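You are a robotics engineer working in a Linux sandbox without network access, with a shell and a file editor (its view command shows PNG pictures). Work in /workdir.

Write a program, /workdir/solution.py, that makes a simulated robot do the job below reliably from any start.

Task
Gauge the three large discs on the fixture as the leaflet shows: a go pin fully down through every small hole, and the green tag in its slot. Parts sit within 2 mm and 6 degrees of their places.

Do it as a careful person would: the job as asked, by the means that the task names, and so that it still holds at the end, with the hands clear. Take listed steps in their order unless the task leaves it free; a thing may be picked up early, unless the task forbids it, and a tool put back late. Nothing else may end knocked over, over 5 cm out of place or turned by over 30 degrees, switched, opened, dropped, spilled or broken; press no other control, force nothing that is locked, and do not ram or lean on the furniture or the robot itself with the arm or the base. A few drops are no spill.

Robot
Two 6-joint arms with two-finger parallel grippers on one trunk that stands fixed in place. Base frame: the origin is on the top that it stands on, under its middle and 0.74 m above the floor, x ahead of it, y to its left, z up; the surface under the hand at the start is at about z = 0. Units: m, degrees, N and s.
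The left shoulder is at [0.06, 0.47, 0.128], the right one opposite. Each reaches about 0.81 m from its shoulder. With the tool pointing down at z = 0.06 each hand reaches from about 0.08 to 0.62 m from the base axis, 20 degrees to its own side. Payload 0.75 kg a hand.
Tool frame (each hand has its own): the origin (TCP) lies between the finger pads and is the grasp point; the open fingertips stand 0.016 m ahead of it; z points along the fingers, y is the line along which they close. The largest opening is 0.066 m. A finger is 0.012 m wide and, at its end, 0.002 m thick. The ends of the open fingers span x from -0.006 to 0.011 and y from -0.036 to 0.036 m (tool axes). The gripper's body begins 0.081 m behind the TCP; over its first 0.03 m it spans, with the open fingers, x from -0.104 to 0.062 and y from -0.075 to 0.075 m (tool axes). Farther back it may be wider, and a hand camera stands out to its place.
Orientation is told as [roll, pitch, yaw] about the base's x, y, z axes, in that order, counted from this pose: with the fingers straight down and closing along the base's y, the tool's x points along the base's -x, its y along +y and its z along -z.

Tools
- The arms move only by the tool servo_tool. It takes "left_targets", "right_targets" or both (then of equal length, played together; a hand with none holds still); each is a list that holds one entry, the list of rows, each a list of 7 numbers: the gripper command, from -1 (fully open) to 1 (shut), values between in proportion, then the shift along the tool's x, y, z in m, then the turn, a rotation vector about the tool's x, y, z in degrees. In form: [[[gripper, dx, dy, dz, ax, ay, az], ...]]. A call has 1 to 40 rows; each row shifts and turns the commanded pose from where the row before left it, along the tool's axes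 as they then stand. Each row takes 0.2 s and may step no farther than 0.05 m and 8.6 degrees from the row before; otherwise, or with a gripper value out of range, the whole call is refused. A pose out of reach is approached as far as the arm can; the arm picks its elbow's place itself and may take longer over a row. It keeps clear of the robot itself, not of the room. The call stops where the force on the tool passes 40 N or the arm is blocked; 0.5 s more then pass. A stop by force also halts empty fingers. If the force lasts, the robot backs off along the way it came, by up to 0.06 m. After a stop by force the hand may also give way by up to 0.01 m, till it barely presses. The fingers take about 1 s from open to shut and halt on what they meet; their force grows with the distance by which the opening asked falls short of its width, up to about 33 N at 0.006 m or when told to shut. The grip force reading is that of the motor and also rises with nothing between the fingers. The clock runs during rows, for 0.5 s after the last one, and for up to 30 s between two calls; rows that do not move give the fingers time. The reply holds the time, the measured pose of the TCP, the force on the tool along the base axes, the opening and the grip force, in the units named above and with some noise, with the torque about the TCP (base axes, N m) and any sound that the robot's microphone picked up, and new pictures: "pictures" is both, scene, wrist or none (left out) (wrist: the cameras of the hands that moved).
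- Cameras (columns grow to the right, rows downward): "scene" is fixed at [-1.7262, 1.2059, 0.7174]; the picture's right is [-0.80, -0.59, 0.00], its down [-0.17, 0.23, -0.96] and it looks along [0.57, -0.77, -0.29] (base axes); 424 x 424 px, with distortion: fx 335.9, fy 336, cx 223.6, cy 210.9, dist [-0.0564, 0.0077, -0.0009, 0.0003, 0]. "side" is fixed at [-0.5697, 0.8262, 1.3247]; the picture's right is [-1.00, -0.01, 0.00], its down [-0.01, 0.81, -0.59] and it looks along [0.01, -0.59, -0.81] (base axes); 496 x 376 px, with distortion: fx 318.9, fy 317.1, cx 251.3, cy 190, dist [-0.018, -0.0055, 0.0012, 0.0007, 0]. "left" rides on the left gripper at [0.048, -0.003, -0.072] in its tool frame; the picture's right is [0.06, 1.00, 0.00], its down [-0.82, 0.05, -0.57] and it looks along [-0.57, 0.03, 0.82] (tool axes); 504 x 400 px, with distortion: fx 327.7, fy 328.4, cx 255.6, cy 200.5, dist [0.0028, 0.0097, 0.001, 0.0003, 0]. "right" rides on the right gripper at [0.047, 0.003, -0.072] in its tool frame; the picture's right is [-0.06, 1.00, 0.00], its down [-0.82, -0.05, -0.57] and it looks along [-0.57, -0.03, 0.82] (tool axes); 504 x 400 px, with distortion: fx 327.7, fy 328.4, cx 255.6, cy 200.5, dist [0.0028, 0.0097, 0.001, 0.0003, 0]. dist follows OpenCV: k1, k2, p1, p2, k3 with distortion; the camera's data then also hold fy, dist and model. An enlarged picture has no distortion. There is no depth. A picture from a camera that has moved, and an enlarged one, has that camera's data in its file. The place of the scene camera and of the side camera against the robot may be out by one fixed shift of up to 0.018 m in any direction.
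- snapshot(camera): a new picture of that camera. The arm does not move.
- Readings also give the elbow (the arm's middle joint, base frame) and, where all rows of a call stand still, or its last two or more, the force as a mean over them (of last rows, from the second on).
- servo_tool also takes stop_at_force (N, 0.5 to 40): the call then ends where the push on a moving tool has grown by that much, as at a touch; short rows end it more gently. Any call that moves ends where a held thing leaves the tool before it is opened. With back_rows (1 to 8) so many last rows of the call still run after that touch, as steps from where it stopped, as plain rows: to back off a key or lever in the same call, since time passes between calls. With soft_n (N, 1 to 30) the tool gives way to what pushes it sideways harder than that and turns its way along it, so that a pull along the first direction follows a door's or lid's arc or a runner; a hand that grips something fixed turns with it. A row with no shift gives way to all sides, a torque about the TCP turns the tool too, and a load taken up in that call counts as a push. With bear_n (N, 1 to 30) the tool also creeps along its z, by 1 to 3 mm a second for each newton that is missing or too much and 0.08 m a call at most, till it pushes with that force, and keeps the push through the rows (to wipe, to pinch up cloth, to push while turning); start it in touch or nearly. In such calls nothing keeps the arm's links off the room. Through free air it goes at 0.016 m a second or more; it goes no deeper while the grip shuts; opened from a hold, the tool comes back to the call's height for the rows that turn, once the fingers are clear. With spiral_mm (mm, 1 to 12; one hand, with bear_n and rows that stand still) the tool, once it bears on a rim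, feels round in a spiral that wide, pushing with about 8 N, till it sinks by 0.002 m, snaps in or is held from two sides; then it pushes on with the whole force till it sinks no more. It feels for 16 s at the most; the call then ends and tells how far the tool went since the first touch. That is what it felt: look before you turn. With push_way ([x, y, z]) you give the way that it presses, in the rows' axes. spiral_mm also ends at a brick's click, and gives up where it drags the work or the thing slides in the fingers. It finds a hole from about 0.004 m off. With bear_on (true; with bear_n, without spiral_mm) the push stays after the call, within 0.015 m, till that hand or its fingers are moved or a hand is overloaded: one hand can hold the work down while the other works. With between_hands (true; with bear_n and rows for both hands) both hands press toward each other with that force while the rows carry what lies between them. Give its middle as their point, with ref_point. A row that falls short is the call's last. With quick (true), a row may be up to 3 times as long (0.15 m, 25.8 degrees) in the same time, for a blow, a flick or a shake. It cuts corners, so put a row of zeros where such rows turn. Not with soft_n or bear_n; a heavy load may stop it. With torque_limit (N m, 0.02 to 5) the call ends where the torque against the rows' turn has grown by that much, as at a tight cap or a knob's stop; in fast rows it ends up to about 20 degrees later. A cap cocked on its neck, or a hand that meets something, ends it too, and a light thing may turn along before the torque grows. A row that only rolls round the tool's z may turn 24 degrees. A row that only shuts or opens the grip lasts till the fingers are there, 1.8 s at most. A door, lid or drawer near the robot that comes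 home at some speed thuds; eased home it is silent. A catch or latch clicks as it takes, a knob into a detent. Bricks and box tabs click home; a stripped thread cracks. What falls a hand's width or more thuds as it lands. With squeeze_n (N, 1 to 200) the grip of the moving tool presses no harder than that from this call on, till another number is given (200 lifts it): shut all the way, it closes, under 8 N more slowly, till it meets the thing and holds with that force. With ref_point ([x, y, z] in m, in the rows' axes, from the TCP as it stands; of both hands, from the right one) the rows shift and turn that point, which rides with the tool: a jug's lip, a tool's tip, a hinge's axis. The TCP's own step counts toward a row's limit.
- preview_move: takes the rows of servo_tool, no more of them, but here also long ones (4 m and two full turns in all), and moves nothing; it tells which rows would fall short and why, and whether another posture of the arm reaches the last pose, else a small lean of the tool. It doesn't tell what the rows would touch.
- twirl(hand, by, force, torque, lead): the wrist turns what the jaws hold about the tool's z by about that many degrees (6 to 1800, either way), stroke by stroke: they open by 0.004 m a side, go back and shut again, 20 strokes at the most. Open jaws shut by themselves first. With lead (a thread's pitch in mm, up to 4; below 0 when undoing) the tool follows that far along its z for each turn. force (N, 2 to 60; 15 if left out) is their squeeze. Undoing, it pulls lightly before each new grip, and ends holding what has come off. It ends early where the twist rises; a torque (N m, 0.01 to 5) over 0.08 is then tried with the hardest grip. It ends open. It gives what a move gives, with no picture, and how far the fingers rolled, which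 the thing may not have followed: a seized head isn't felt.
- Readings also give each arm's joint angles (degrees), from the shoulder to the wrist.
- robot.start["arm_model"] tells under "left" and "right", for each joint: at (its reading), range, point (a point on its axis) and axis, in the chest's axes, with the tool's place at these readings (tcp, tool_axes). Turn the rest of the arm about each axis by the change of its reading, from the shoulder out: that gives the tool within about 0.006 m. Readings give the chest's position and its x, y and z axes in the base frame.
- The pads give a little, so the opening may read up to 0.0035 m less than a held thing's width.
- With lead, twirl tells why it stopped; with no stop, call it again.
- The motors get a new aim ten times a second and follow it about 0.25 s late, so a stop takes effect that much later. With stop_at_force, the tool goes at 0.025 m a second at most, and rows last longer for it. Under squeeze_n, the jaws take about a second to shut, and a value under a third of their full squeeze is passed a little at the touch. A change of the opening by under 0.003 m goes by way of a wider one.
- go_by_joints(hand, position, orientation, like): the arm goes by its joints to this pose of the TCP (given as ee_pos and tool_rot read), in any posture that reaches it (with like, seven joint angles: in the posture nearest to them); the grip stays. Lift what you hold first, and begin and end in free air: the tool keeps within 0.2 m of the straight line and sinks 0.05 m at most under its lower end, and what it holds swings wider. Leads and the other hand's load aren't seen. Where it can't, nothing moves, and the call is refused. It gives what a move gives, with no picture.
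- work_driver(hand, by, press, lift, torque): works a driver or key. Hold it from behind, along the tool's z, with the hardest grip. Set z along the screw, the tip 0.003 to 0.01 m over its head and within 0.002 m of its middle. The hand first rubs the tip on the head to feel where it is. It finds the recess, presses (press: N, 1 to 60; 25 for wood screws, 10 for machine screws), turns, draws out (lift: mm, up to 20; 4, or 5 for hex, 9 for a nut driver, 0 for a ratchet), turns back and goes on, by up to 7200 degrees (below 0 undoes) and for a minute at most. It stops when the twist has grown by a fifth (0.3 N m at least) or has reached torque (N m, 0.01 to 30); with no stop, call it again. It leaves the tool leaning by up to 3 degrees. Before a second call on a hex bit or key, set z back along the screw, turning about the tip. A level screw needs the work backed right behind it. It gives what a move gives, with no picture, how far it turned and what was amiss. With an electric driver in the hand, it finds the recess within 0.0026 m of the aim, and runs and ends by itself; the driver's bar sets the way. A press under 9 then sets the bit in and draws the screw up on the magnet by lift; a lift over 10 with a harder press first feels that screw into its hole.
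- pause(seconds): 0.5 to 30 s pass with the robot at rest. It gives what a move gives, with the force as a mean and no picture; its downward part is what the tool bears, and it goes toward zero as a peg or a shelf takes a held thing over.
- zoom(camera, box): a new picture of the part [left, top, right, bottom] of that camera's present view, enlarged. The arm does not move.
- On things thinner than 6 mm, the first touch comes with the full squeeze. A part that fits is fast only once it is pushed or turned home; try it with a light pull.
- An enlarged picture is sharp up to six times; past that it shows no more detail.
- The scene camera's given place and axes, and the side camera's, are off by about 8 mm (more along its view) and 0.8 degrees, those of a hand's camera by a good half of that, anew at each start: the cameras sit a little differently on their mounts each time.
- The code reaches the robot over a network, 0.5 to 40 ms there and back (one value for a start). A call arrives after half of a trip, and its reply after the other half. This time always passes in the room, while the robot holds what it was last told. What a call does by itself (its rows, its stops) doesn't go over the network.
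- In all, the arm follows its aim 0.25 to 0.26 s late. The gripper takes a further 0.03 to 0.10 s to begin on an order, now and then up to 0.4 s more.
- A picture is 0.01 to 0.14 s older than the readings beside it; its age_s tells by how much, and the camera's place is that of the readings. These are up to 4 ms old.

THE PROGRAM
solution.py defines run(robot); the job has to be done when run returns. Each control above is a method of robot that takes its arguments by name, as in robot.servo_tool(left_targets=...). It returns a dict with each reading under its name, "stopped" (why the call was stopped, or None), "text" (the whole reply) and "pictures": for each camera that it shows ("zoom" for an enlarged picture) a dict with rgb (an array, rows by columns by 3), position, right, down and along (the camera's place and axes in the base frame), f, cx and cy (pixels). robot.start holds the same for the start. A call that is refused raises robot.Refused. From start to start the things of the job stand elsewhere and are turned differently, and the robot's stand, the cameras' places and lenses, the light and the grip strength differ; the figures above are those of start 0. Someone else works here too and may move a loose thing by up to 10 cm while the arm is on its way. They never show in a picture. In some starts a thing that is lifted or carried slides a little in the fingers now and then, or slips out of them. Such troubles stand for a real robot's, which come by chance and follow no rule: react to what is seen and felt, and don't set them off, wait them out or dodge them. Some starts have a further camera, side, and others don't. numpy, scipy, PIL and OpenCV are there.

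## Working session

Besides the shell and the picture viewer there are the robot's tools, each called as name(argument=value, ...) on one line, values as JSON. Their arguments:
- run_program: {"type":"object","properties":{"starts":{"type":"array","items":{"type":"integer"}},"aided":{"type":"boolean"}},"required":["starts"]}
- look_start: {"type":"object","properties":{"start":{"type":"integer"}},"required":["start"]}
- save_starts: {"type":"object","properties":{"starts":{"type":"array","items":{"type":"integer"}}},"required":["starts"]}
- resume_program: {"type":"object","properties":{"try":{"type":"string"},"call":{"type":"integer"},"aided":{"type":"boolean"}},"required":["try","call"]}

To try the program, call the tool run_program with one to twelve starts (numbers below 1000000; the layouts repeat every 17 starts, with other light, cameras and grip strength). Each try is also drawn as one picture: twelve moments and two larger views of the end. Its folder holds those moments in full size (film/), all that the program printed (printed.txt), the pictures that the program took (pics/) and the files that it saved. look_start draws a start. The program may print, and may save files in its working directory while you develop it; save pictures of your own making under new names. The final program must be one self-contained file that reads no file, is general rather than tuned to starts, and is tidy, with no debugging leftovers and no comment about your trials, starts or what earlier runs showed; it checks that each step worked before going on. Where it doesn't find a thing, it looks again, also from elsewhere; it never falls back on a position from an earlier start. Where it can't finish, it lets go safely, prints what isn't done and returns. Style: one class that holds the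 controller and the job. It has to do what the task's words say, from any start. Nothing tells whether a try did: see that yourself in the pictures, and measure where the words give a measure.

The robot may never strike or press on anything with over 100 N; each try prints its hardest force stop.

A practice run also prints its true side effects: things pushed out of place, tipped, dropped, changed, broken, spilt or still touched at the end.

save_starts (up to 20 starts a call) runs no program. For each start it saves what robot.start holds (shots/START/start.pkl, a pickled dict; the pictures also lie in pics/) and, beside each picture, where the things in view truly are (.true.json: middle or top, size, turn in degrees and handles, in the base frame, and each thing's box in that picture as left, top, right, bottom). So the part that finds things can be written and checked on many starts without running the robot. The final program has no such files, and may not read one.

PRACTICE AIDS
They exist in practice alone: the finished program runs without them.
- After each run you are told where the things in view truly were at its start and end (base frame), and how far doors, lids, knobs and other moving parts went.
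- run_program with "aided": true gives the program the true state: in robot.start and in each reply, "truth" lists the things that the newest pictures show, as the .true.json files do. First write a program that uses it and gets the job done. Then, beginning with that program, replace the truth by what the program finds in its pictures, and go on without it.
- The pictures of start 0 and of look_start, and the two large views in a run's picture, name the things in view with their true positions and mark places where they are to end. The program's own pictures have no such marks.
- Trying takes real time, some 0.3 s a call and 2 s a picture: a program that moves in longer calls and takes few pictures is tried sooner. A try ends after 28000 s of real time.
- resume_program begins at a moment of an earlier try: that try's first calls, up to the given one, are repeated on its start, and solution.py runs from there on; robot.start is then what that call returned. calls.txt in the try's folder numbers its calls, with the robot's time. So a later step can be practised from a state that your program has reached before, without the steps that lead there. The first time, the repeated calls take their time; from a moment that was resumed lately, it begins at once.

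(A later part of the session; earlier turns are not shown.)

```bash
cd /workdir && ls && wc -l src/*.py && cat src/b_job.py | sed -n 1,520p
```

```text
__pycache__
base.py
drops.py
ed.py
fake.py
g1.py
g2.py
g3.py
g4.py
g4b.py
g5.py
g6.py
g7.py
geo.py
lag.py
mk.sh
mkresume.py
mont.py
my
nt.sh
off.py
pics
pl.py
runs
shots
show.py
sm.py
solution.py
src
start0
t1.py
t10.py
t11.py
t12.py
t13.py
t14.py
t2.py
t3.py
t4.py
t5.py
t6.py
t7.py
t8.py
t9.py
   516 src/a_head.py
   417 src/a_head_v2.py
   439 src/a_head_v3.py
   446 src/a_head_v4.py
   751 src/b_job.py
   409 src/b_job_v1.py
   494 src/b_job_v2.py
   528 src/b_job_v3.py
   553 src/b_job_v4.py
   192 src/c_dev.py
    17 src/e1.py
    27 src/e2.py
    23 src/e3.py
    12 src/e4.py
    17 src/e5.py
    20 src/e6.py
  4861 total


# ---------------------------------------------------------------- the job

# How each part is handled. The point pinched lies at height, by back towards the hand, and by under over the
# ground when the part lies flat. headings and lean are the hand's, in the part's frame. width is the part's;
# opening and release are the fingers' before the pick and after letting go, and clear is how far over the
# grip they are free of the part. After a turn by period it looks the same again. It sits depth deep in its
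# seat, has that much play across the fingers, and stays put in them up to that push.
STYLES = {
    "disc": SimpleNamespace(
        height=5.5, back=0.0, under=5.5, headings=range(-180, 180, 10), lean=5, width=2 * DISC_RADIUS,
        opening=62.0, release=56.0, clear=18.0, period=120, depth=SPIGOT_TOP - NEST_TOP, play=2.0, push=12.0),
    "pin": SimpleNamespace(
        height=36.0, back=0.0, under=5.5, headings=range(-180, 180, 10), lean=25, width=2 * HANDLE_RADIUS,
        opening=26.0, release=20.0, clear=32.0, period=10, depth=SHANK_LENGTH, play=0.3, push=9.0),
    "tag": SimpleNamespace(
        height=36.0, back=16.0, under=36.0, headings=(-90, 90), lean=20, width=2 * TAG_HALF_THICK,
        opening=24.0, release=10.0, clear=36.0, period=180, depth=SLOT_TOP - SLOT_FLOOR, play=0.03, push=9.0),
    "fallen tag": SimpleNamespace(
        height=36.0, back=0.0, under=1.5, headings=(0, 180), lean=25, width=2 * TAG_HALF_WIDTH,
        opening=OPEN, release=60.0, clear=30.0, period=180, depth=SLOT_TOP - SLOT_FLOOR, play=1.0, push=8.0),
}
BENCH = np.array([(0, 0, 1, 0.0)])
DETOUR = np.array([-0.6, -1.6, -1.2, 1.2, -1.2, 1.2])
WOBBLE = np.array([1.2, 1.2, 1.2, 0.5, 0.5, 0.5])
CLEAR_HEIGHT = 90.0
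BEARING_FORCE = 10.5
AWKWARD = 5.0
BENCH_GRID = np.stack(np.meshgrid(np.arange(0, 480, 10), np.arange(-500, 501, 10), [0.0]), -1)[:, :, 0]
SLIPS = sorted(((turn, slide) for turn in range(-30, 31, 6) for slide in range(-4, 13, 4)), key=norm)
HEIGHTS = [pose((0, 0, height)) for height in (0, 4, 8, 13)]
SLANTS = [np.eye(4)] + [pose(turn=(*(slant * towards(way)), 0)) for slant in (22, 48) for way in range(0, 360, 45)]
RESTS = {"disc": SLANTS + [pose(turn=(*(70 * towards(way)), 0)) for way in range(0, 360, 20)],
         "pin": [upright((0, 0), 0, way) @ pose(turn=(0, slant, 0)) for slant in range(0, 181, 30)
                 for way in range(0, 360, 15 if slant % 180 else 360)],
         "tag": [slant @ upright((0, 0), 0, way) @ pose(turn=(0, 90, 0)) for slant in SLANTS
                 for way in range(0, 180, 15)] + [upright((0, 0), 0, way) for way in range(0, 180, 15)]}
SEARCH_POINTS = {"stand": ((190, 300), (80, 280), (300, 320), (280, 440), (200, 180)),
                 "rack": ((200, -290), (80, -280), (310, -300), (280, -440), (200, -180)),
                 "fixture": ((210, 0), (130, 0), (290, 0), (210, 90), (210, -90))}


def read_pose(reading, hand):
    tool = pose(1000 * np.array(reading[hand + "_ee_pos"]))
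    tool[:3, :3] = Rotation.from_euler("xyz", reading[hand + "_tool_rot"], True).as_matrix() * (-1, 1, -1)
    return tool


def cheapest(options):
    return min(options, key=lambda option: option[0], default=(np.inf, None))


class GaugeJob:
    """Controls the arms, one at a time, and does the job.

    Each arm has a Kalman filter. Its state is the errors of the six joints, of the shoulder's
    place (3) and of the hand's pose (6), then place and turn of each station as that arm sees it.
    """

    def __init__(self, robot):
        self.robot, self.reading = robot, robot.start
        spread = np.r_[[2.5] * 6, [5.0] * 3, WOBBLE, [100.0] * 9]
        self.arms = left, right = [
            SimpleNamespace(name=hand, shoulder=np.array([60, SIDE[hand] * 470, 128.0]), state=np.zeros(24),
                            doubt=np.diag(spread ** 2), aim=read_pose(robot.start, hand), trim=np.zeros(6),
                            opening=OPEN, mount=None, held=None, gripped=None, looked_from=None) for hand in HANDS]
        self.arm = left
        self.stations = self.fixture, self.rack, self.stand = [
            SimpleNamespace(name=name, states=np.arange(3) + 15 + 3 * index) for index, name in enumerate(PLATES)]
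        self.bare = np.zeros(BENCH_GRID.shape[:2], np.uint8)
        self.parts = []
        for peg, nest in zip(PEGS, NESTS):
            self.add_part("disc", left, self.stand, upright(peg, PEG_SEAT), upright(nest, NEST_TOP))
            for hole in hole_places(nest):
                self.add_part("pin", right, self.rack, upright(RACK_HOLES[len(self.every("pin"))], RACK_FLOOR),
                              upright(hole, NEST_TOP + DISC_HEIGHT - SHANK_LENGTH))
        self.add_part("tag", left, self.stand, upright(TAG_HOLDER, TAG_HOLDER_FLOOR), upright(SLOT, SLOT_FLOOR))

    def add_part(self, kind, arm, home, at, seat):
        """Note a part, in the order of the job. Its pose is in the frame of its home: a station or an arm."""
        self.parts.append(SimpleNamespace(
            name=f"{kind} {len(self.every(kind)) + 1}", number=len(self.parts), kind=kind, style=STYLES[kind],
            arm=arm, home=home, pose=at, seat=seat, turn_known=False, astray=False, tries=0, stalls=[]))

    def every(self, kind):
        return [part for part in self.parts if part.kind == kind]

    def free_arms(self):
        return [arm for arm in self.arms if arm.held is None]

    def is_placed(self, part):
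        return any(part.home is station for station in self.stations)

    # ------------------------------------------------------------ where things truly are

    def joints(self):
        return inverse(self.arm, read_pose(self.reading, self.arm.name))

    def tool(self, state=None):
        error = self.arm.state if state is None else state
        return pose(error[6:9]) @ forward(self.arm, self.joints() + error[:6]) @ pose(error[9:12], error[12:15])

    def joints_for(self, tool):
        """The joint readings at which the tool truly has that pose."""
        error = self.arm.state
        return inverse(self.arm, pose(-error[6:9]) @ tool @ inv(pose(error[9:12], error[12:15]))) - error[:6]

    def camera(self, state=None):
        return self.tool(state) @ self.arm.mount

    def place_of(self, station, state=None):
        x, y, yaw = (self.arm.state if state is None else state)[station.states]
        return upright((x, y), 0, yaw)

    def pose_of(self, part):
        return (self.tool() if part.home is self.arm else self.place_of(part.home)) @ part.pose

    def width(self):
        return 1000 * self.reading[self.arm.name + "_gripper_width"]

    def bearing_force(self):
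        """How hard the hand seems to press down; friction alone makes it up to 6 N."""
        return self.reading[self.arm.name + "_force"][2]

    def forget(self, travel):
        """The farther the arm has moved, the less the last picture tells about its error."""
        arm, kept = self.arm, np.exp(-(travel + 2.0) / 150)
        joints, local = np.arange(6), np.arange(9, 15)
        arm.state[local] *= kept
        arm.doubt[local] *= kept
        arm.doubt[:, local] *= kept
        arm.doubt[local, local] += (1 - kept ** 2) * WOBBLE ** 2
        arm.doubt[joints, joints] += (1 - kept) * 0.05 ** 2

    def learn(self, station, fit, pivot):
        """Kalman step: take in the pose at which the hand camera has seen a station."""
        def miss(state):
            return twist(inv(fit.pose @ pivot) @ inv(self.camera(state)) @ self.place_of(station, state) @ pivot)
        arm, state = self.arm, self.arm.state
        if station is not self.fixture:
            arm.doubt[station.states, station.states] += 3.0 ** 2
        noise = fit.covariance + np.diag([0.05] * 3 + [0.08] * 3) ** 2
        for _ in range(3):
            error = miss(state)
            rates = np.transpose([(miss(state + nudge) - error) / 0.01 for nudge in 0.01 * np.eye(len(state))])
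            gain = arm.doubt @ rates.T @ inv(rates @ arm.doubt @ rates.T + noise)
            state = arm.state - gain @ (error + rates @ (arm.state - state))
        rest = np.eye(len(state)) - gain @ rates
        arm.state, arm.doubt = state, rest @ arm.doubt @ rest.T + gain @ noise @ gain.T

    def obstacles(self, without):
        """The solids of the bench, the stations and the parts on them, but for one part."""
        shapes = [placed(station_shape(station.name), self.place_of(station)) for station in self.stations]
        shapes += [placed(PART_SHAPES[part.kind](np.full(3, 100.0)), self.pose_of(part)) for part in self.parts
                   if part is not without and self.is_placed(part)]
        return [BENCH] + [solid for shape in shapes for solid in shape[1]]

    def strain(self, tool):
        """A cost that passes 1 where a joint is at its limit or the hand at the robot's pole or foot."""
        q = self.joints_for(tool) + self.arm.trim
        aim = forward(self.arm, q)
        from_pole = norm(carry(aim, GRIPPER_BODY)[:, :2], axis=1).min() - 35
        over_foot = carry(aim, [(0, 33, -50), (0, -33, -50), (-33, 0, -50)]) - self.arm.shoulder - (0, 0, 30)
        from_foot = norm(np.maximum(over_foot, (-np.inf, -np.inf, 0)), axis=1).min() - 134
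        return np.exp(-np.r_[(q - JOINT_LOW) / 6, (JOINT_HIGH - q) / 6, from_pole / 10, from_foot / 10]).sum()

    def intrusion(self, tool):
        """A cost that grows as the hand reaches behind the fixture, where the leaflet leans."""
        fixture = self.place_of(self.fixture)[:3, 3]
        x, y, z = (carry(tool, GRIPPER_BODY) - fixture).T
        return fixture.any() * max(np.minimum(x - 0.7 * z - 50, 350 - np.abs(y)).max(), 0) / 25

    # ------------------------------------------------------------ moving

    def drive(self, aims):
        """Play one row for each commanded pose. Tells whether all were played out."""
        arm = self.arm
        for first in range(0, len(aims), 40):
            rows, before = [], read_pose(self.reading, arm.name)
            for aim in aims[first:first + 40]:
                step = twist(inv(arm.aim) @ aim)
                shift, turn = step[:3].round(1), step[3:].round(2)
                arm.aim = arm.aim @ pose(shift, turn)
                rows.append(np.r_[1 - 2 * arm.opening / OPEN, shift / 1000, turn].tolist())
            self.reading = self.robot.servo_tool(**{arm.name + "_targets": [rows]})
            after = read_pose(self.reading, arm.name)
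            self.forget(norm(twist(inv(before) @ after) * (1, 1, 1, 3, 3, 3)))
            if self.reading["stopped"] or "out of reach" in self.reading["text"]:
                arm.aim = after
                return False
        return True

    def glide(self, aims, pace=35.0, rest=1):
        """Go through commanded poses in straight lines."""
        path = [self.arm.aim]
        for aim in aims:
            start = path[-1]
            step = twist(inv(start) @ aim)
            count = int(max(norm(step[:3]) / pace, norm(step[3:]) / 8)) + 1
            path += [start @ pose(*np.split(step * (k + 1) / count, 2)) for k in range(count)]
        return self.drive(path[1:] + path[-1:] * rest)

    def move(self, *tools):
        return self.glide([forward(self.arm, self.joints_for(tool) + self.arm.trim) for tool in tools])

    def travel(self, goal):
        """Go to a pose over the top of all things, with the wrist turning the way its joints allow."""
        lowest = np.vstack([hand_points(OPEN)] + ([self.arm.held.pose[:3, 3]] if self.arm.held else []))
        ends = [raised(end, max(CLEAR_HEIGHT - carry(end, lowest)[:, 2].min(), 0)) for end in (self.tool(), goal)]
        joints = np.linspace(*map(self.joints_for, ends), 6)[1:-1]
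        between = [forward(self.arm, q + self.arm.state[:6]) for q in joints]
        for tool, point in zip(between, np.linspace(ends[0][:3, 3], ends[1][:3, 3], 6)[1:]):
            tool[:3, 3] = point
        return self.move(ends[0], *between, ends[1], goal)

    def settle(self, goal, within, point=PINCH, tries=8):
        """Land on a pose until a point of the tool is within (level, upright, turn) of its place.

        Every joint arrives from the same side each time, so that its friction repeats.
        Tells whether the way was free."""
        arm = self.arm
        for attempt in range(tries):
            tool = self.tool()
            off = carry(tool, point) - carry(goal, point)
            errors = np.array([norm(off[:2]), abs(off[2]), norm(twist(inv(goal) @ tool)[3:])])
            if np.all(errors < np.array(within) * (1 + attempt / tries)):
                break
            q = self.joints_for(goal)
            aims = [forward(arm, q + arm.trim + share * DETOUR) for share in (0.5, 1, 1, 0.66, 0.33, 0)]
            if not self.glide(aims) or self.bearing_force() > BEARING_FORCE:
                return False
            arm.trim = np.clip(arm.trim + max(0.8 / (attempt + 1), 0.35) * (q - self.joints()), -3, 3)
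        return True

    def ease(self, goal, point=PINCH, stride=8.0, push=BEARING_FORCE):
        """Bring a point of the tool straight up or down to a goal, in steps that put its drift right.

        The steps shorten as the hand begins to bear, and end at that push. Gives the height over the goal."""
        arm, off = self.arm, goal - carry(self.tool(), point)
        way, aims = np.sign(off[2]), []
        if way > 0:
            # Friction changes sides when the arm begins to rise; take that up before it moves.
            q, lever = inverse(arm, arm.aim), norm(goal[:2] - arm.shoulder[:2])
            q[[1, 2, 4]] = (self.joints() + arm.trim)[[1, 2, 4]] + (-0.15 - lever / 310, -0.8, 0.25)
            aims = [forward(arm, q)]
        for _ in range(int(1.5 * abs(off[2]) / stride) + 4):
            length = min(way * off[2] + 1, stride * np.clip((push - self.bearing_force()) / 4.5, 0.3, 1))
            step = pose(np.r_[np.clip(0.5 * off[:2], -3, 3), way * length])
            played = self.glide(aims + [step @ (aims or [arm.aim])[0]], pace=5, rest=0)
            aims, off = [], goal - carry(self.tool(), point)
            if not played or way * off[2] < 1 or self.bearing_force() > push:
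                break
        return -off[2]

    def rise(self, by):
        self.ease(carry(self.tool(), PINCH) + (0, 0, by))

    def set_fingers(self, opening):
        self.arm.opening = opening
        self.drive([self.arm.aim] * 2)
< truncated lines 324-332 >
            self.park()
            self.holds()
            self.arm = arm

    # ------------------------------------------------------------ looking

    def fit_mount(self):
        """Find from the outline of the open fingers how the camera sits on the hand."""
        arm = self.arm
        picture = self.robot.snapshot(camera=arm.name)["pictures"][arm.name]
        told = pose(1000 * np.array(picture["position"]))
        told[:3, :3] = Rotation.from_matrix(np.c_[picture["right"], picture["down"], picture["along"]]).as_matrix()
        told = inv(read_pose(self.reading, arm.name)) @ told
        outlines = [finger_outline(self.width(), side) for side in (1, -1)]
        shape = [stroke(a, b, 0, 0.02, 1.0) for corners in outlines for a, b in zip(corners, corners[1:])], []
        view = make_view(picture)
        starts = [slide_onto(view, shape, raised(inv(told), depth), 40) for depth in range(-12, 13, 6)]
        fit = max((fit_shape([view], shape, at, [6, 6, 8, 0.5, 0.5, 0.5], told, (10, 5, 3, 2), inv(told))
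                   for at in starts), key=lambda fit: fit.share)
        arm.mount = inv(fit.pose)
        return fit.share > 0.8

    def views(self, focus=None, radius=32.0):
        """The hand camera's picture and, with a point to focus on, an enlarged one round it."""
        arm = self.arm
        arm.looked_from = self.tool()[:3, 3]
        views = [make_view(self.robot.snapshot(camera=arm.name)["pictures"][arm.name])]
        if focus is not None:
            point = carry(inv(self.camera()), focus)
            size = np.array(views[0].free.shape[::-1])
            half = size * np.clip(radius * views[0].focal[0] / max(point[2], 1) / size[0], 0.1, 0.4)
            middle = np.clip(project(views[0], point), half, size - half)
            box = np.r_[middle - half, middle + half].round().astype(int).tolist()
            views.append(make_view(self.robot.zoom(camera=arm.name, box=box)["pictures"]["zoom"]))
        for view in views:
            for side in (1, -1):
                corners = finger_outline(self.width(), side)
                corners = np.vstack([corners, corners[-1] + (-25, 0, -25), corners[-1] + (-25, side * 90, -25),
                                     corners[0] + (5, side * 50, 0)])
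                cover(view, project(view, carry(inv(arm.mount), corners)).round().astype(np.int32))
        return views

    def survey(self, point, distance):
        """Look at a point from high up, and note where the bench is bare."""
        self.travel(self.viewpoint(point, distance))
        views = self.views()
        seen = colours(views[0], project(views[0], carry(inv(self.camera()), BENCH_GRID)))
        self.bare[seen.free] = seen.bench[seen.free]
        return views

    def part_shape(self, part, at):
        edges, solids = PART_SHAPES[part.kind](inv(at)[:3, 3])
        return edges[:2] if part.kind == "disc" and not part.turn_known else edges, solids

    def scene(self, station, at, without=None):
        """The shape of a station with its parts; what the hand holds, or lies astray, may hide it."""
        edges, solids = station_shape(station.name)
        for part in self.parts:
            if part is not without and part.home is station:
                shape = placed(self.part_shape(part, at @ part.pose), part.pose)
                edges, solids = edges + ([] if part.astray else shape[0]), solids + shape[1]
            elif part is not without and part is self.arm.held:
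                seen = inv(self.arm.mount) @ part.pose
                solids += [solid - (0, 0, 0, 1.2) for solid in placed(self.part_shape(part, seen), inv(at) @ seen)[1]]
        return edges, solids

    def fit_station(self, station, views, at, reach):
        """Fit a station from a first guess. Gives the fit and the pivot of its covariance."""
        if reach:
            at = slide_onto(views[0], self.scene(station, at), at, reach)
        pivot = inv(at) @ inv(self.arm.mount) @ pose((0, 0, 30))
        doubt = [8.0] * 3 + [4.0] * 3 if reach else [3.0] * 3 + [1.2] * 3
        rough = fit_shape(views[:1], self.scene(station, at), at, doubt, pivot, (12, 8, 4) if reach else (8, 4)).pose
        return fit_shape(views, self.scene(station, rough), rough, doubt, pivot, (3, 2), at), pivot

    def track(self, station, views):
        """Find a station near where it is expected and learn from that."""
        at = inv(self.camera()) @ self.place_of(station)
        fit, pivot = max((self.fit_station(station, views, at, reach) for reach in (0, 40)),
                         key=lambda found: found[0].count * found[0].share)
        if fit.share < 0.62 or fit.count < 50:
            return False
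        self.learn(station, fit, pivot)
        return True

    def viewpoint(self, target, distance):
        """A comfortable pose from which the hand camera sees a point between and over the fingertips."""
        radial, options = bearing(target - self.arm.shoulder), []
        for lean in range(-30, 35, 5):
            for askew in range(-60, 61, 20):
                tool = hand_pose((0, 0, 0), radial + askew, lean)
                tool = pose(target - carry(tool @ self.arm.mount, (0, -0.15 * distance, distance))) @ tool
                outside = max(tool[0, 3] - max(target[0], 240), abs(tool[1, 3]) - 560, 0)
                options.append((self.strain(tool) + self.intrusion(tool) + (lean + outside) / 100
                                + abs(askew) / 500, tool))
        return cheapest(options)[1]

    def stand_off(self, tool, point, height):
        """The pose that much higher from which the hand camera sees a point in the same direction."""
        way = (tool @ self.arm.mount)[:3, 3] - point
        return pose(np.r_[way[:2] / max(way[2], 0.7 * norm(way[:2])), 1] * height) @ tool

    def find(self, station):
        """Search the bench for a station. One that was seen before can't have turned far."""
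        known = self.arm.state[station.states]
        points = [tuple(known[:2])] * int(known.any()) + list(SEARCH_POINTS[station.name])
        while points:
            xy = points.pop(0)
            views, camera = self.survey(np.r_[xy, 15.0], 310), self.camera()
            guesses = [guess for guess in plate_candidates(views[0], camera, station.name, xy)
                       if not known.any() or abs(wrap(bearing(guess[:, 0]) - known[2])) <= 45]
            fits = [self.fit_station(station, views, inv(camera) @ guess, 24) for guess in guesses]
            if not fits:
                continue
            fit, pivot = max(fits, key=lambda found: found[0].count * found[0].share)
            place = camera @ fit.pose
            if fit.share > 0.62 and fit.count > 180 and tilt(place) < 12:
                self.arm.state[station.states] = (*place[:2, 3], bearing(place[:, 0]))
                self.arm.doubt[station.states, station.states] += 100.0 ** 2
                self.learn(station, fit, pivot)
                for arm in self.arms:
                    if station is not self.fixture or not arm.state[station.states].any():
                        arm.state[station.states] = self.arm.state[station.states]
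                return
            if norm(guesses[0][:2, 3] - xy) > 30 and isinstance(xy, tuple):
                points.insert(0, guesses[0][:2, 3])
        raise RuntimeError(f"the {station.name} was not found")

    def measure(self, part, views):
        """Measure how a disc is turned on its station, or how deep another part sits. Tells if it is there."""
        station = inv(self.camera()) @ self.place_of(part.home)
        solids, fits = self.scene(part.home, station, part)[1], []
        for change in DISC_TURNS if part.kind == "disc" else HEIGHTS:
            guess = part.pose @ change
            edges, own = PART_SHAPES[part.kind](inv(station @ guess)[:3, 3])
            fits.append(fit_shape(views, (edges, own + [solid @ guess for solid in solids]), station @ guess,
                                  [0.4, 0.4, 1, 1, 1, 6 if part.kind == "disc" else 1], reaches=(5, 3, 2)))
        fit = max(fits, key=lambda fit: fit.share + 0.08 * (fit is fits[0]))
        if fit.share > 0.55:
            part.pose, part.turn_known = inv(station) @ fit.pose, True
        return fit.share > 0.55

    def fit_held(self, views):
        """Measure how the held part sits in the fingers: as it was gripped, or pivoted, or slid along its axis."""
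        arm, part, fits = self.arm, self.arm.held, []
        pinch = pose(PINCH, (0, bearing(arm.gripped[[2, 0], 2]), 0))
        play = part.style.play
        for turn, slide in SLIPS:
            pivot = inv(arm.gripped) @ pinch @ pose((0, 0, slide))
            at = expected = inv(arm.mount) @ pinch @ pose(turn=(0, turn, 0)) @ inv(pivot)
            doubt = [0.5 + abs(turn) / 40, play / 3, 3 if slide else 0.5, play, 4 if part.stalls or slide else 1.5, play]
            for used, reaches in ((views[:1], (8, 4)), (views, (4, 2))):
                fit = fit_shape(used, self.part_shape(part, at), at, doubt, pivot, reaches, expected)
                at = fit.pose
            fits.append((-merit(fit) + abs(turn) / 3 + 8 * bool(slide) + 8 * bool(turn), fit))
            if len(fits) == 1 and fit.surprise < 3 and fit.misses <= 0.1 * fit.count:
                break
        fit = cheapest(fits)[1]
        if fit.misses > 0.5 * fit.count:
            return False
        part.pose = arm.mount @ fit.pose
        if fit is not fits[0][1]:
            arm.gripped = part.pose
        return True

    # ------------------------------------------------------------ finding a lost part

    def blank_others(self, part, views):
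        """Get the bearings in these views, and mask the known parts that could be taken for this one."""
        for station in self.stations:
            self.track(station, views)
        for view in views:
            for other in self.parts:
                if other is not part and self.is_placed(other) and (other.kind != "disc" or part.kind == "disc"):
                    cover(view, silhouette(view, carry(inv(self.camera()) @ self.pose_of(other), BODIES[other.kind])))
            view.patches = green_patches(view)

    def fit_stray(self, part, views, guesses, reach):
        """The score and the pose of the best fit of a stray part within reach of these guesses."""
        camera, body, middle, rough = self.camera(), BODIES[part.kind], MIDDLES[part.kind], []
        for at in inv(camera) @ guesses:
            shape = self.part_shape(part, at)
            at = slide_onto(views[0], shape, at, int(reach * views[0].focal[0] / norm(at[:3, 3])))
            rough.append((judge(views[0], part.kind, shape, at), at))
        solids, tried, fits = self.obstacles(part), [], []
        for _, at in sorted(rough, key=lambda found: -found[0])[:300]:
            if len(tried) < 30 and all(norm(twist(inv(at) @ other)) > 6 for other in tried):
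                tried.append(at)
                score, at = fit_loose(views, part.kind, self.part_shape(part, at), at)
                sunk = -gaps(carry(camera @ at, 0.6 * body + 0.4 * middle[:3, 3]), solids).min()
                afloat = gaps(carry(camera @ at, body), solids).min()
                fits.append((score - 0.04 * max(sunk - 3, afloat - 8, 0), camera @ at))
        return max(fits, key=lambda fit: fit[0], default=(0.0, None))

    def spot(self, part, views, around, radius):
        """Look round a point for a part, wherever its colour shows and in any way that it may lie."""
        self.blank_others(part, views)
        ticks = np.arange(-radius, radius + 1, 8 if part.kind == "pin" else 16)
        ground, guesses = np.array([(around[0] + x, around[1] + y, 0) for x in ticks for y in ticks]), []
        for station in self.stations:
            *halves, top = PLATES[station.name]
            ground[np.all(np.abs(carry(inv(self.place_of(station)), ground)[:, :2]) < halves, 1), 2] = top
        for rest in RESTS[part.kind] @ inv(MIDDLES[part.kind]):
            seeds = ground - (0, 0, min(carry(rest, BODIES[part.kind])[:, 2].min(), rest[2, 3]))
            seen = colours(views[0], project(views[0], carry(inv(self.camera()), seeds)))
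            likely = seen.free & ~seen.bench if part.kind == "disc" else seen.green
            guesses += [pose(seed) @ rest for seed in seeds[likely]]
        return self.fit_stray(part, views, np.reshape(guesses, (-1, 4, 4)), 10)

    def search(self, part):
        """Look for a lost part on the way that it went since the last picture, then farther and farther off."""
        start, end = self.arm.looked_from[:2], part.pose[:2, 3]
        elsewhere = [np.array([x, y]) for x in (70, 190, 310) for y in range(-390, 391, 130)]
        for xy in [0.7 * start + 0.3 * end, end] + sorted(elsewhere, key=lambda xy: norm(2 * xy - start - end)):
            if norm(xy - self.arm.shoulder[:2]) > 620:
                self.change_to(min(self.free_arms(), key=lambda arm: norm(xy - arm.shoulder[:2])))
            self.arm.opening, part.turn_known = OPEN, False
            score, at = self.spot(part, self.survey(np.r_[xy, 15.0], 290), xy, 192)
            if score > 0.42:
                middle = (at @ MIDDLES[part.kind])[:3, 3]
                self.travel(self.viewpoint(middle, 220))
                score, at = self.spot(part, self.views(middle, 55), middle, 16)
                if score > 0.55:
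                    return self.adopt(part, at)
        raise RuntimeError(f"{part.name} was lost and not found again")

    def adopt(self, part, at):
        """Note where a lost part lies and which arm is to take it. One among the racked pins waits till last."""
        part.home = min(self.stations, key=lambda station: gaps(
            carry(inv(self.place_of(station)) @ at, BODIES[part.kind]), station_shape(station.name)[1]).min())
        part.pose, part.astray, part.turn_known = inv(self.place_of(part.home)) @ at, True, True
        if part.kind == "tag":
            part.style = STYLES["fallen tag" if abs(at[2, 0]) > 0.5 else "tag"]
        looking, options = self.arm, []
        for self.arm in self.free_arms():
            options.append((self.plan_grip(part)[0], self.arm))
        self.arm, part.arm = looking, cheapest(options)[1]
        racked = [pin for pin in self.every("pin") if pin.home is self.rack and not pin.astray]
        if part.kind == "pin" and part.home is self.rack and racked:
            last = racked[-1]
            part.pose, part.arm, last.pose, last.arm = last.pose, last.arm, part.pose, part.arm
            part.astray, last.astray = False, True

    # ------------------------------------------------------------ handling the parts

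    def best_turn(self, part, in_hand, solids):
        """The cost and the pose of a part's seat, turned as suits the arm when the part is held so."""
        options, fixture, hand = [], self.place_of(self.fixture), hand_points(part.style.release)
        lean = bearing(-in_hand[[2, 0], 2])
        blind = max(-25 - lean, lean - 55, 0)
```

```bash
cd /workdir && sed -n 216,240p src/b_job.py; echo ......; sed -n 510,760p src/b_job.py
```

```text
    def settle(self, goal, within, point=PINCH, tries=8):
        """Land on a pose until a point of the tool is within (level, upright, turn) of its place.

        Every joint arrives from the same side each time, so that its friction repeats.
        Tells whether the way was free."""
        arm = self.arm
        for attempt in range(tries):
            tool = self.tool()
            off = carry(tool, point) - carry(goal, point)
            errors = np.array([norm(off[:2]), abs(off[2]), norm(twist(inv(goal) @ tool)[3:])])
            if np.all(errors < np.array(within) * (1 + attempt / tries)):
                break
            q = self.joints_for(goal)
            aims = [forward(arm, q + arm.trim + share * DETOUR) for share in (0.5, 1, 1, 0.66, 0.33, 0)]
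            if not self.glide(aims) or self.bearing_force() > BEARING_FORCE:
                return False
            arm.trim = np.clip(arm.trim + max(0.8 / (attempt + 1), 0.35) * (q - self.joints()), -3, 3)
        return True

    def ease(self, goal, point=PINCH, stride=8.0, push=BEARING_FORCE):
        """Bring a point of the tool straight up or down to a goal, in steps that put its drift right.

        The steps shorten as the hand begins to bear, and end at that push. Gives the height over the goal."""
        arm, off = self.arm, goal - carry(self.tool(), point)
......
            last = racked[-1]
            part.pose, part.arm, last.pose, last.arm = last.pose, last.arm, part.pose, part.arm
            part.astray, last.astray = False, True

    # ------------------------------------------------------------ handling the parts

    def best_turn(self, part, in_hand, solids):
        """The cost and the pose of a part's seat, turned as suits the arm when the part is held so."""
        options, fixture, hand = [], self.place_of(self.fixture), hand_points(part.style.release)
        lean = bearing(-in_hand[[2, 0], 2])
        blind = max(-25 - lean, lean - 55, 0)
        for turn in range(0, 360, part.style.period):
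            seat = part.seat @ pose(turn=(0, 0, turn))
            tool = fixture @ seat @ inv(in_hand)
            liked = (bearing(tool[:3, 3] - self.arm.shoulder) - SIDE[self.arm.name] * 90) / 2
            askew = wrap(bearing(tool[:, 1]) - 90 - liked)
            if abs(askew) <= 100:
                options.append((self.strain(tool) + self.strain(raised(tool, 60)) + (askew / 80) ** 2
                                + crowding(carry(tool, hand), solids) + self.intrusion(tool) + blind, seat))
        return cheapest(options)

    def grip_choices(self, part):
        """Leans, and poses of the tool in the part's frame. A stray part may also be taken by the very fingertips."""
        style, source = part.style, self.pose_of(part)
        for lean in range(-180, 180, 5) if part.astray else range(-20, 50, 5):
            for heading in style.headings:
                grip = hand_pose((*(-style.back * towards(heading)), style.height), heading, lean)
                tool = source @ grip
                if tilt(tool) > 122:
                    yield lean, grip
                    too_deep = carry(tool, PINCH)[2] - carry(tool, FINGERTIPS)[:, 2].min() - style.under
                    if part.astray and too_deep > 0:
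                        yield lean, grip @ pose((0, 0, too_deep / tool[2, 2]))

    def plan_grip(self, part):
        """The cost and the grip that best suits both pick and seat, or else serves to lay the part down anew."""
        source, solids, options, placing = self.pose_of(part), self.obstacles(part), [], {}
        hand = hand_points(part.style.opening)
        for lean, grip in self.grip_choices(part):
            tool = source @ grip
            askew = wrap(bearing(tool[:, 1]) - 90 - bearing(tool[:3, 3] - self.arm.shoulder))
            if abs(askew) > 100 and not part.astray:
                continue
            alike = lean if part.kind == "pin" else len(options)
            if alike not in placing:
                cost = self.best_turn(part, inv(grip), solids)[0]
                placing[alike] = cost + ((lean - part.style.lean) / 30) ** 2 if cost < AWKWARD else AWKWARD + abs(lean) / 30
            shallow = norm(carry(grip, PINCH) - (0, 0, part.style.height)) - part.style.back
            options.append((2 * self.strain(tool) + crowding(carry(tool, hand), solids) + placing[alike]
                            + (askew / 130) ** 2 + part.astray * (self.intrusion(tool) + shallow / 10), grip))
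        return cheapest(options)

    def grips(self, style):
        return max(style.width - 3.6, 0.3 * style.width) < self.width() < style.width + 2

    def holds(self):
        """Tell by the opening whether the part is still in the fingers; if not, note it as lost."""
        part = self.arm.held
        if part and not self.grips(part.style):
            self.lose(part)
        return self.arm.held is not None

    def lose(self, part):
        part.pose, part.home, part.arm, self.arm.held = self.pose_of(part), None, self.arm, None

    def verify(self, part):
        """Measure a part on its station, from here or else from farther off; if it isn't there, note it as lost."""
        for distance in (0, 190, 260):
            target = self.pose_of(part)[:3, 3]
            if distance:
                self.travel(self.viewpoint(target, distance))
            views = self.views(target if distance or part.kind == "disc" else None)
            if self.track(part.home, views) and self.measure(part, views):
                return
        self.lose(part)

    def follow(self, part):
        """Measure anew where a stray part lies. Tells whether it was seen."""
        views = self.views((self.pose_of(part) @ MIDDLES[part.kind])[:3, 3], 55)
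        self.blank_others(part, views)
        score, at = self.fit_stray(part, views, [self.pose_of(part)], 12)
        if score > 0.42:
            part.pose = inv(self.place_of(part.home)) @ at
        return score > 0.42

    def sight(self, part):
        """Look at a part that is to be picked. Tells whether all is as expected."""
        if part.astray:
            return self.follow(part) or self.lose(part)
        views = self.views()
        if not self.track(part.home, views):
            self.find(part.home)
            return False
        if part.kind == "disc" and not part.turn_known:
            if not self.measure(part, views):
                self.verify(part)
            return False
        return True

    def pick(self, part):
        arm, style, grip = self.arm, part.style, self.plan_grip(part)[1]
        if grip is None:
            raise RuntimeError(f"{part.name} lies where it can't be gripped")

        def goal(height=0.0):
            return raised(self.pose_of(part) @ grip, height)

        arm.opening = OPEN
        if not (self.travel(self.stand_off(goal(30), self.pose_of(part)[:3, 3], 35)) and self.sight(part)):
            return
        arm.opening = style.opening
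        if not (self.move(goal(65), goal(style.clear)) and self.settle(goal(style.clear), (2.5, 4, 1.5))
                and self.sight(part) and self.settle(goal(style.clear), (2.5, 4, 1.5))):
            return
        # Round a stray part the fingertips go on till they feel the ground.
        if self.ease(carry(goal(-2.0 * part.astray), PINCH)) < 3 + 4 * part.astray:
            self.set_fingers(0)
            if self.grips(style):
                if part.astray:
                    self.follow(part)
                else:
                    self.track(part.home, self.views())
                # The pads centre the part and square it up; only its place between them is free.
                off = twist(pose(-PINCH) @ inv(self.tool()) @ goal() @ pose(PINCH))
                part.pose = arm.gripped = pose(PINCH + off[:3] * (1, 0, 1), (0, off[4], 0)) @ inv(grip @ pose(PINCH))
                part.home, part.astray, part.stalls, arm.held = arm, False, [], part
                self.rise(13)
                return
            self.set_fingers(style.opening)
        self.rise(style.clear)
        if part.astray:
            self.lose(part)
        else:
            self.verify(part)

    def lay_down(self, part):
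        """Let go of the held part on a bare spot of the bench, turned so that a better grip is to be had."""
        solids, hand, options = self.obstacles(part), hand_points(part.style.release), []
        corners = carry(part.pose, np.vstack([BODIES[part.kind], (0, 0, 0)]))
        shoulder = self.arms[part.kind != "disc"].shoulder
        room = 10 * cv2.distanceTransform(np.pad(self.bare, 1), cv2.DIST_L2, 5)[1:-1, 1:-1]
        unfit = (np.exp((55 - room) / 10) + ((norm(BENCH_GRID - shoulder, axis=2) - 340) / 120) ** 2
                 + np.exp((norm(BENCH_GRID - self.arm.shoulder, axis=2) - 600) / 25))
        for cost, spot in sorted(zip(unfit.ravel(), BENCH_GRID.reshape(-1, 3).tolist()))[:60:10]:
            axis = (0, 0, 1) if part.kind == "disc" else (*towards(bearing(spot - shoulder)), 0)
            for heading in range(0, 360, 15):
                for lean in range(-60, 70, 5):
                    tool = hand_pose(spot, heading, lean)
                    tool = raised(tool, -min(carry(tool, corners)[:, 2].min(), carry(tool, hand)[:, 2].min(),
                                             carry(tool, GRIPPER_BODY)[:, 2].min() - 8))
                    fall = carry(tool, corners)[:, 2].min()
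                    options.append((cost + 2 * self.strain(tool) + self.intrusion(tool) + fall / 10 - 2 * (
                        tool @ part.pose)[:3, 2] @ axis + crowding(carry(tool, hand), solids[1:]), tool))
        tool = cheapest(options)[1]
        if self.travel(raised(tool, 20)) and self.settle(raised(tool, 20), (6, 5, 2)):
            self.ease(carry(tool, PINCH), stride=5.0, push=8.0)
            self.set_fingers(OPEN)
            self.lose(part)
            self.arm.looked_from = part.pose[:3, 3]
            self.rise(30)

    def hover(self, seat):
        """Look at the held part and its seat, and bring the one just over the other."""
        part = self.arm.held
        views = self.views(self.pose_of(part)[:3, 3])
        if not self.fit_held(views):
            return False
        if not self.track(self.fixture, views):
            self.find(self.fixture)
            return False
        before = self.parts[part.number - 1]
        if before.kind == "disc" and len(part.stalls) > 1:
            self.measure(before, views)
        goal = raised(self.place_of(self.fixture) @ seat @ inv(part.pose), part.style.depth + 4.5)
        height = self.tool()[2, 3] - goal[2, 3]
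        if height > 10 and not self.move(raised(goal, height), raised(goal, 10), goal):
            return False
        return self.settle(goal, (1.5, 2, 1) if height > 10 else (0.6, 1.5, 0.8), part.pose[:3, 3])

    def insert(self, part, seat):
        """Bring the held part into its seat. Tells whether it went all the way down."""
        arm, style = self.arm, part.style
        aside = pose((*(min(0.12 * len(part.stalls), 0.7) * towards(137 * len(part.stalls))), 0)) @ seat
        mouth = raised(self.place_of(self.fixture) @ seat, style.depth)
        if (self.travel(self.stand_off(mouth @ inv(part.pose), mouth[:3, 3], 42))
                and self.hover(aside) and self.hover(aside)):
            self.ease(carry(self.place_of(self.fixture), aside[:3, 3]), part.pose[:3, 3], 3.0, style.push)
        height = self.pose_of(part)[2, 3] - mouth[2, 3]
        if height < 2.5 - style.depth:
            return True
        if self.bearing_force() > 7:
            if part.stalls and abs(height - part.stalls[-1]) < 1.2 and 1.5 < abs(height) < 12:
                # Twice stopped at the same wrong height: it sits that much higher or lower in the fingers.
                part.pose = arm.gripped = part.pose @ pose((0, 0, -height))
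            part.stalls.append(height)
        self.rise(max(-height, 0) + 6)
        return False

    def put(self, part):
        style, (cost, seat) = part.style, self.best_turn(part, part.pose, self.obstacles(part))
        if cost > 1.5 * AWKWARD:
            return self.lay_down(part)
        if not self.insert(part, seat):
            return
        target = carry(self.place_of(self.fixture), seat[:3, 3])
        self.set_fingers(style.release)
        part.home, part.pose, self.arm.held = self.fixture, seat, None
        self.rise(style.clear - 6)
        self.arm.opening = OPEN
        aside = self.tool() @ pose((0, 40 if part.kind == "tag" else 0, 0))
        self.move(raised(self.tool(), 10), raised(self.tool(), 25), self.stand_off(aside, target, 25))
        self.verify(part)

    def is_seated(self, part):
        if part.home is not self.fixture:
            return False
        off = inv(part.seat) @ part.pose
        turned = part.kind != "pin" and abs(wrap(bearing(off[:, 0]), part.style.period)) > 2.5
        return norm(off[:3, 3]) < 2 and tilt(off) < 5 and not turned

    def get_ready(self):
        left, right = self.arms
        for self.arm in self.arms:
            self.park()
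            self.fit_mount()
        for arm, station in ((right, self.fixture), (right, self.rack), (left, self.fixture), (left, self.stand)):
            self.change_to(arm)
            self.find(station)
        rack = self.place_of(self.rack)
        holes = sorted(RACK_HOLES, key=lambda xy: norm(carry(rack, (*xy, 0)) - right.shoulder))
        for pin, xy in zip(self.every("pin"), holes):
            pin.pose = upright(xy, RACK_FLOOR)

    def advance(self, part):
        self.change_to(part.arm)
        if part.home is None:
            self.search(part)
        elif part.home is not part.arm:
            self.pick(part)
        elif self.holds():
            self.put(part)
        self.holds()
```

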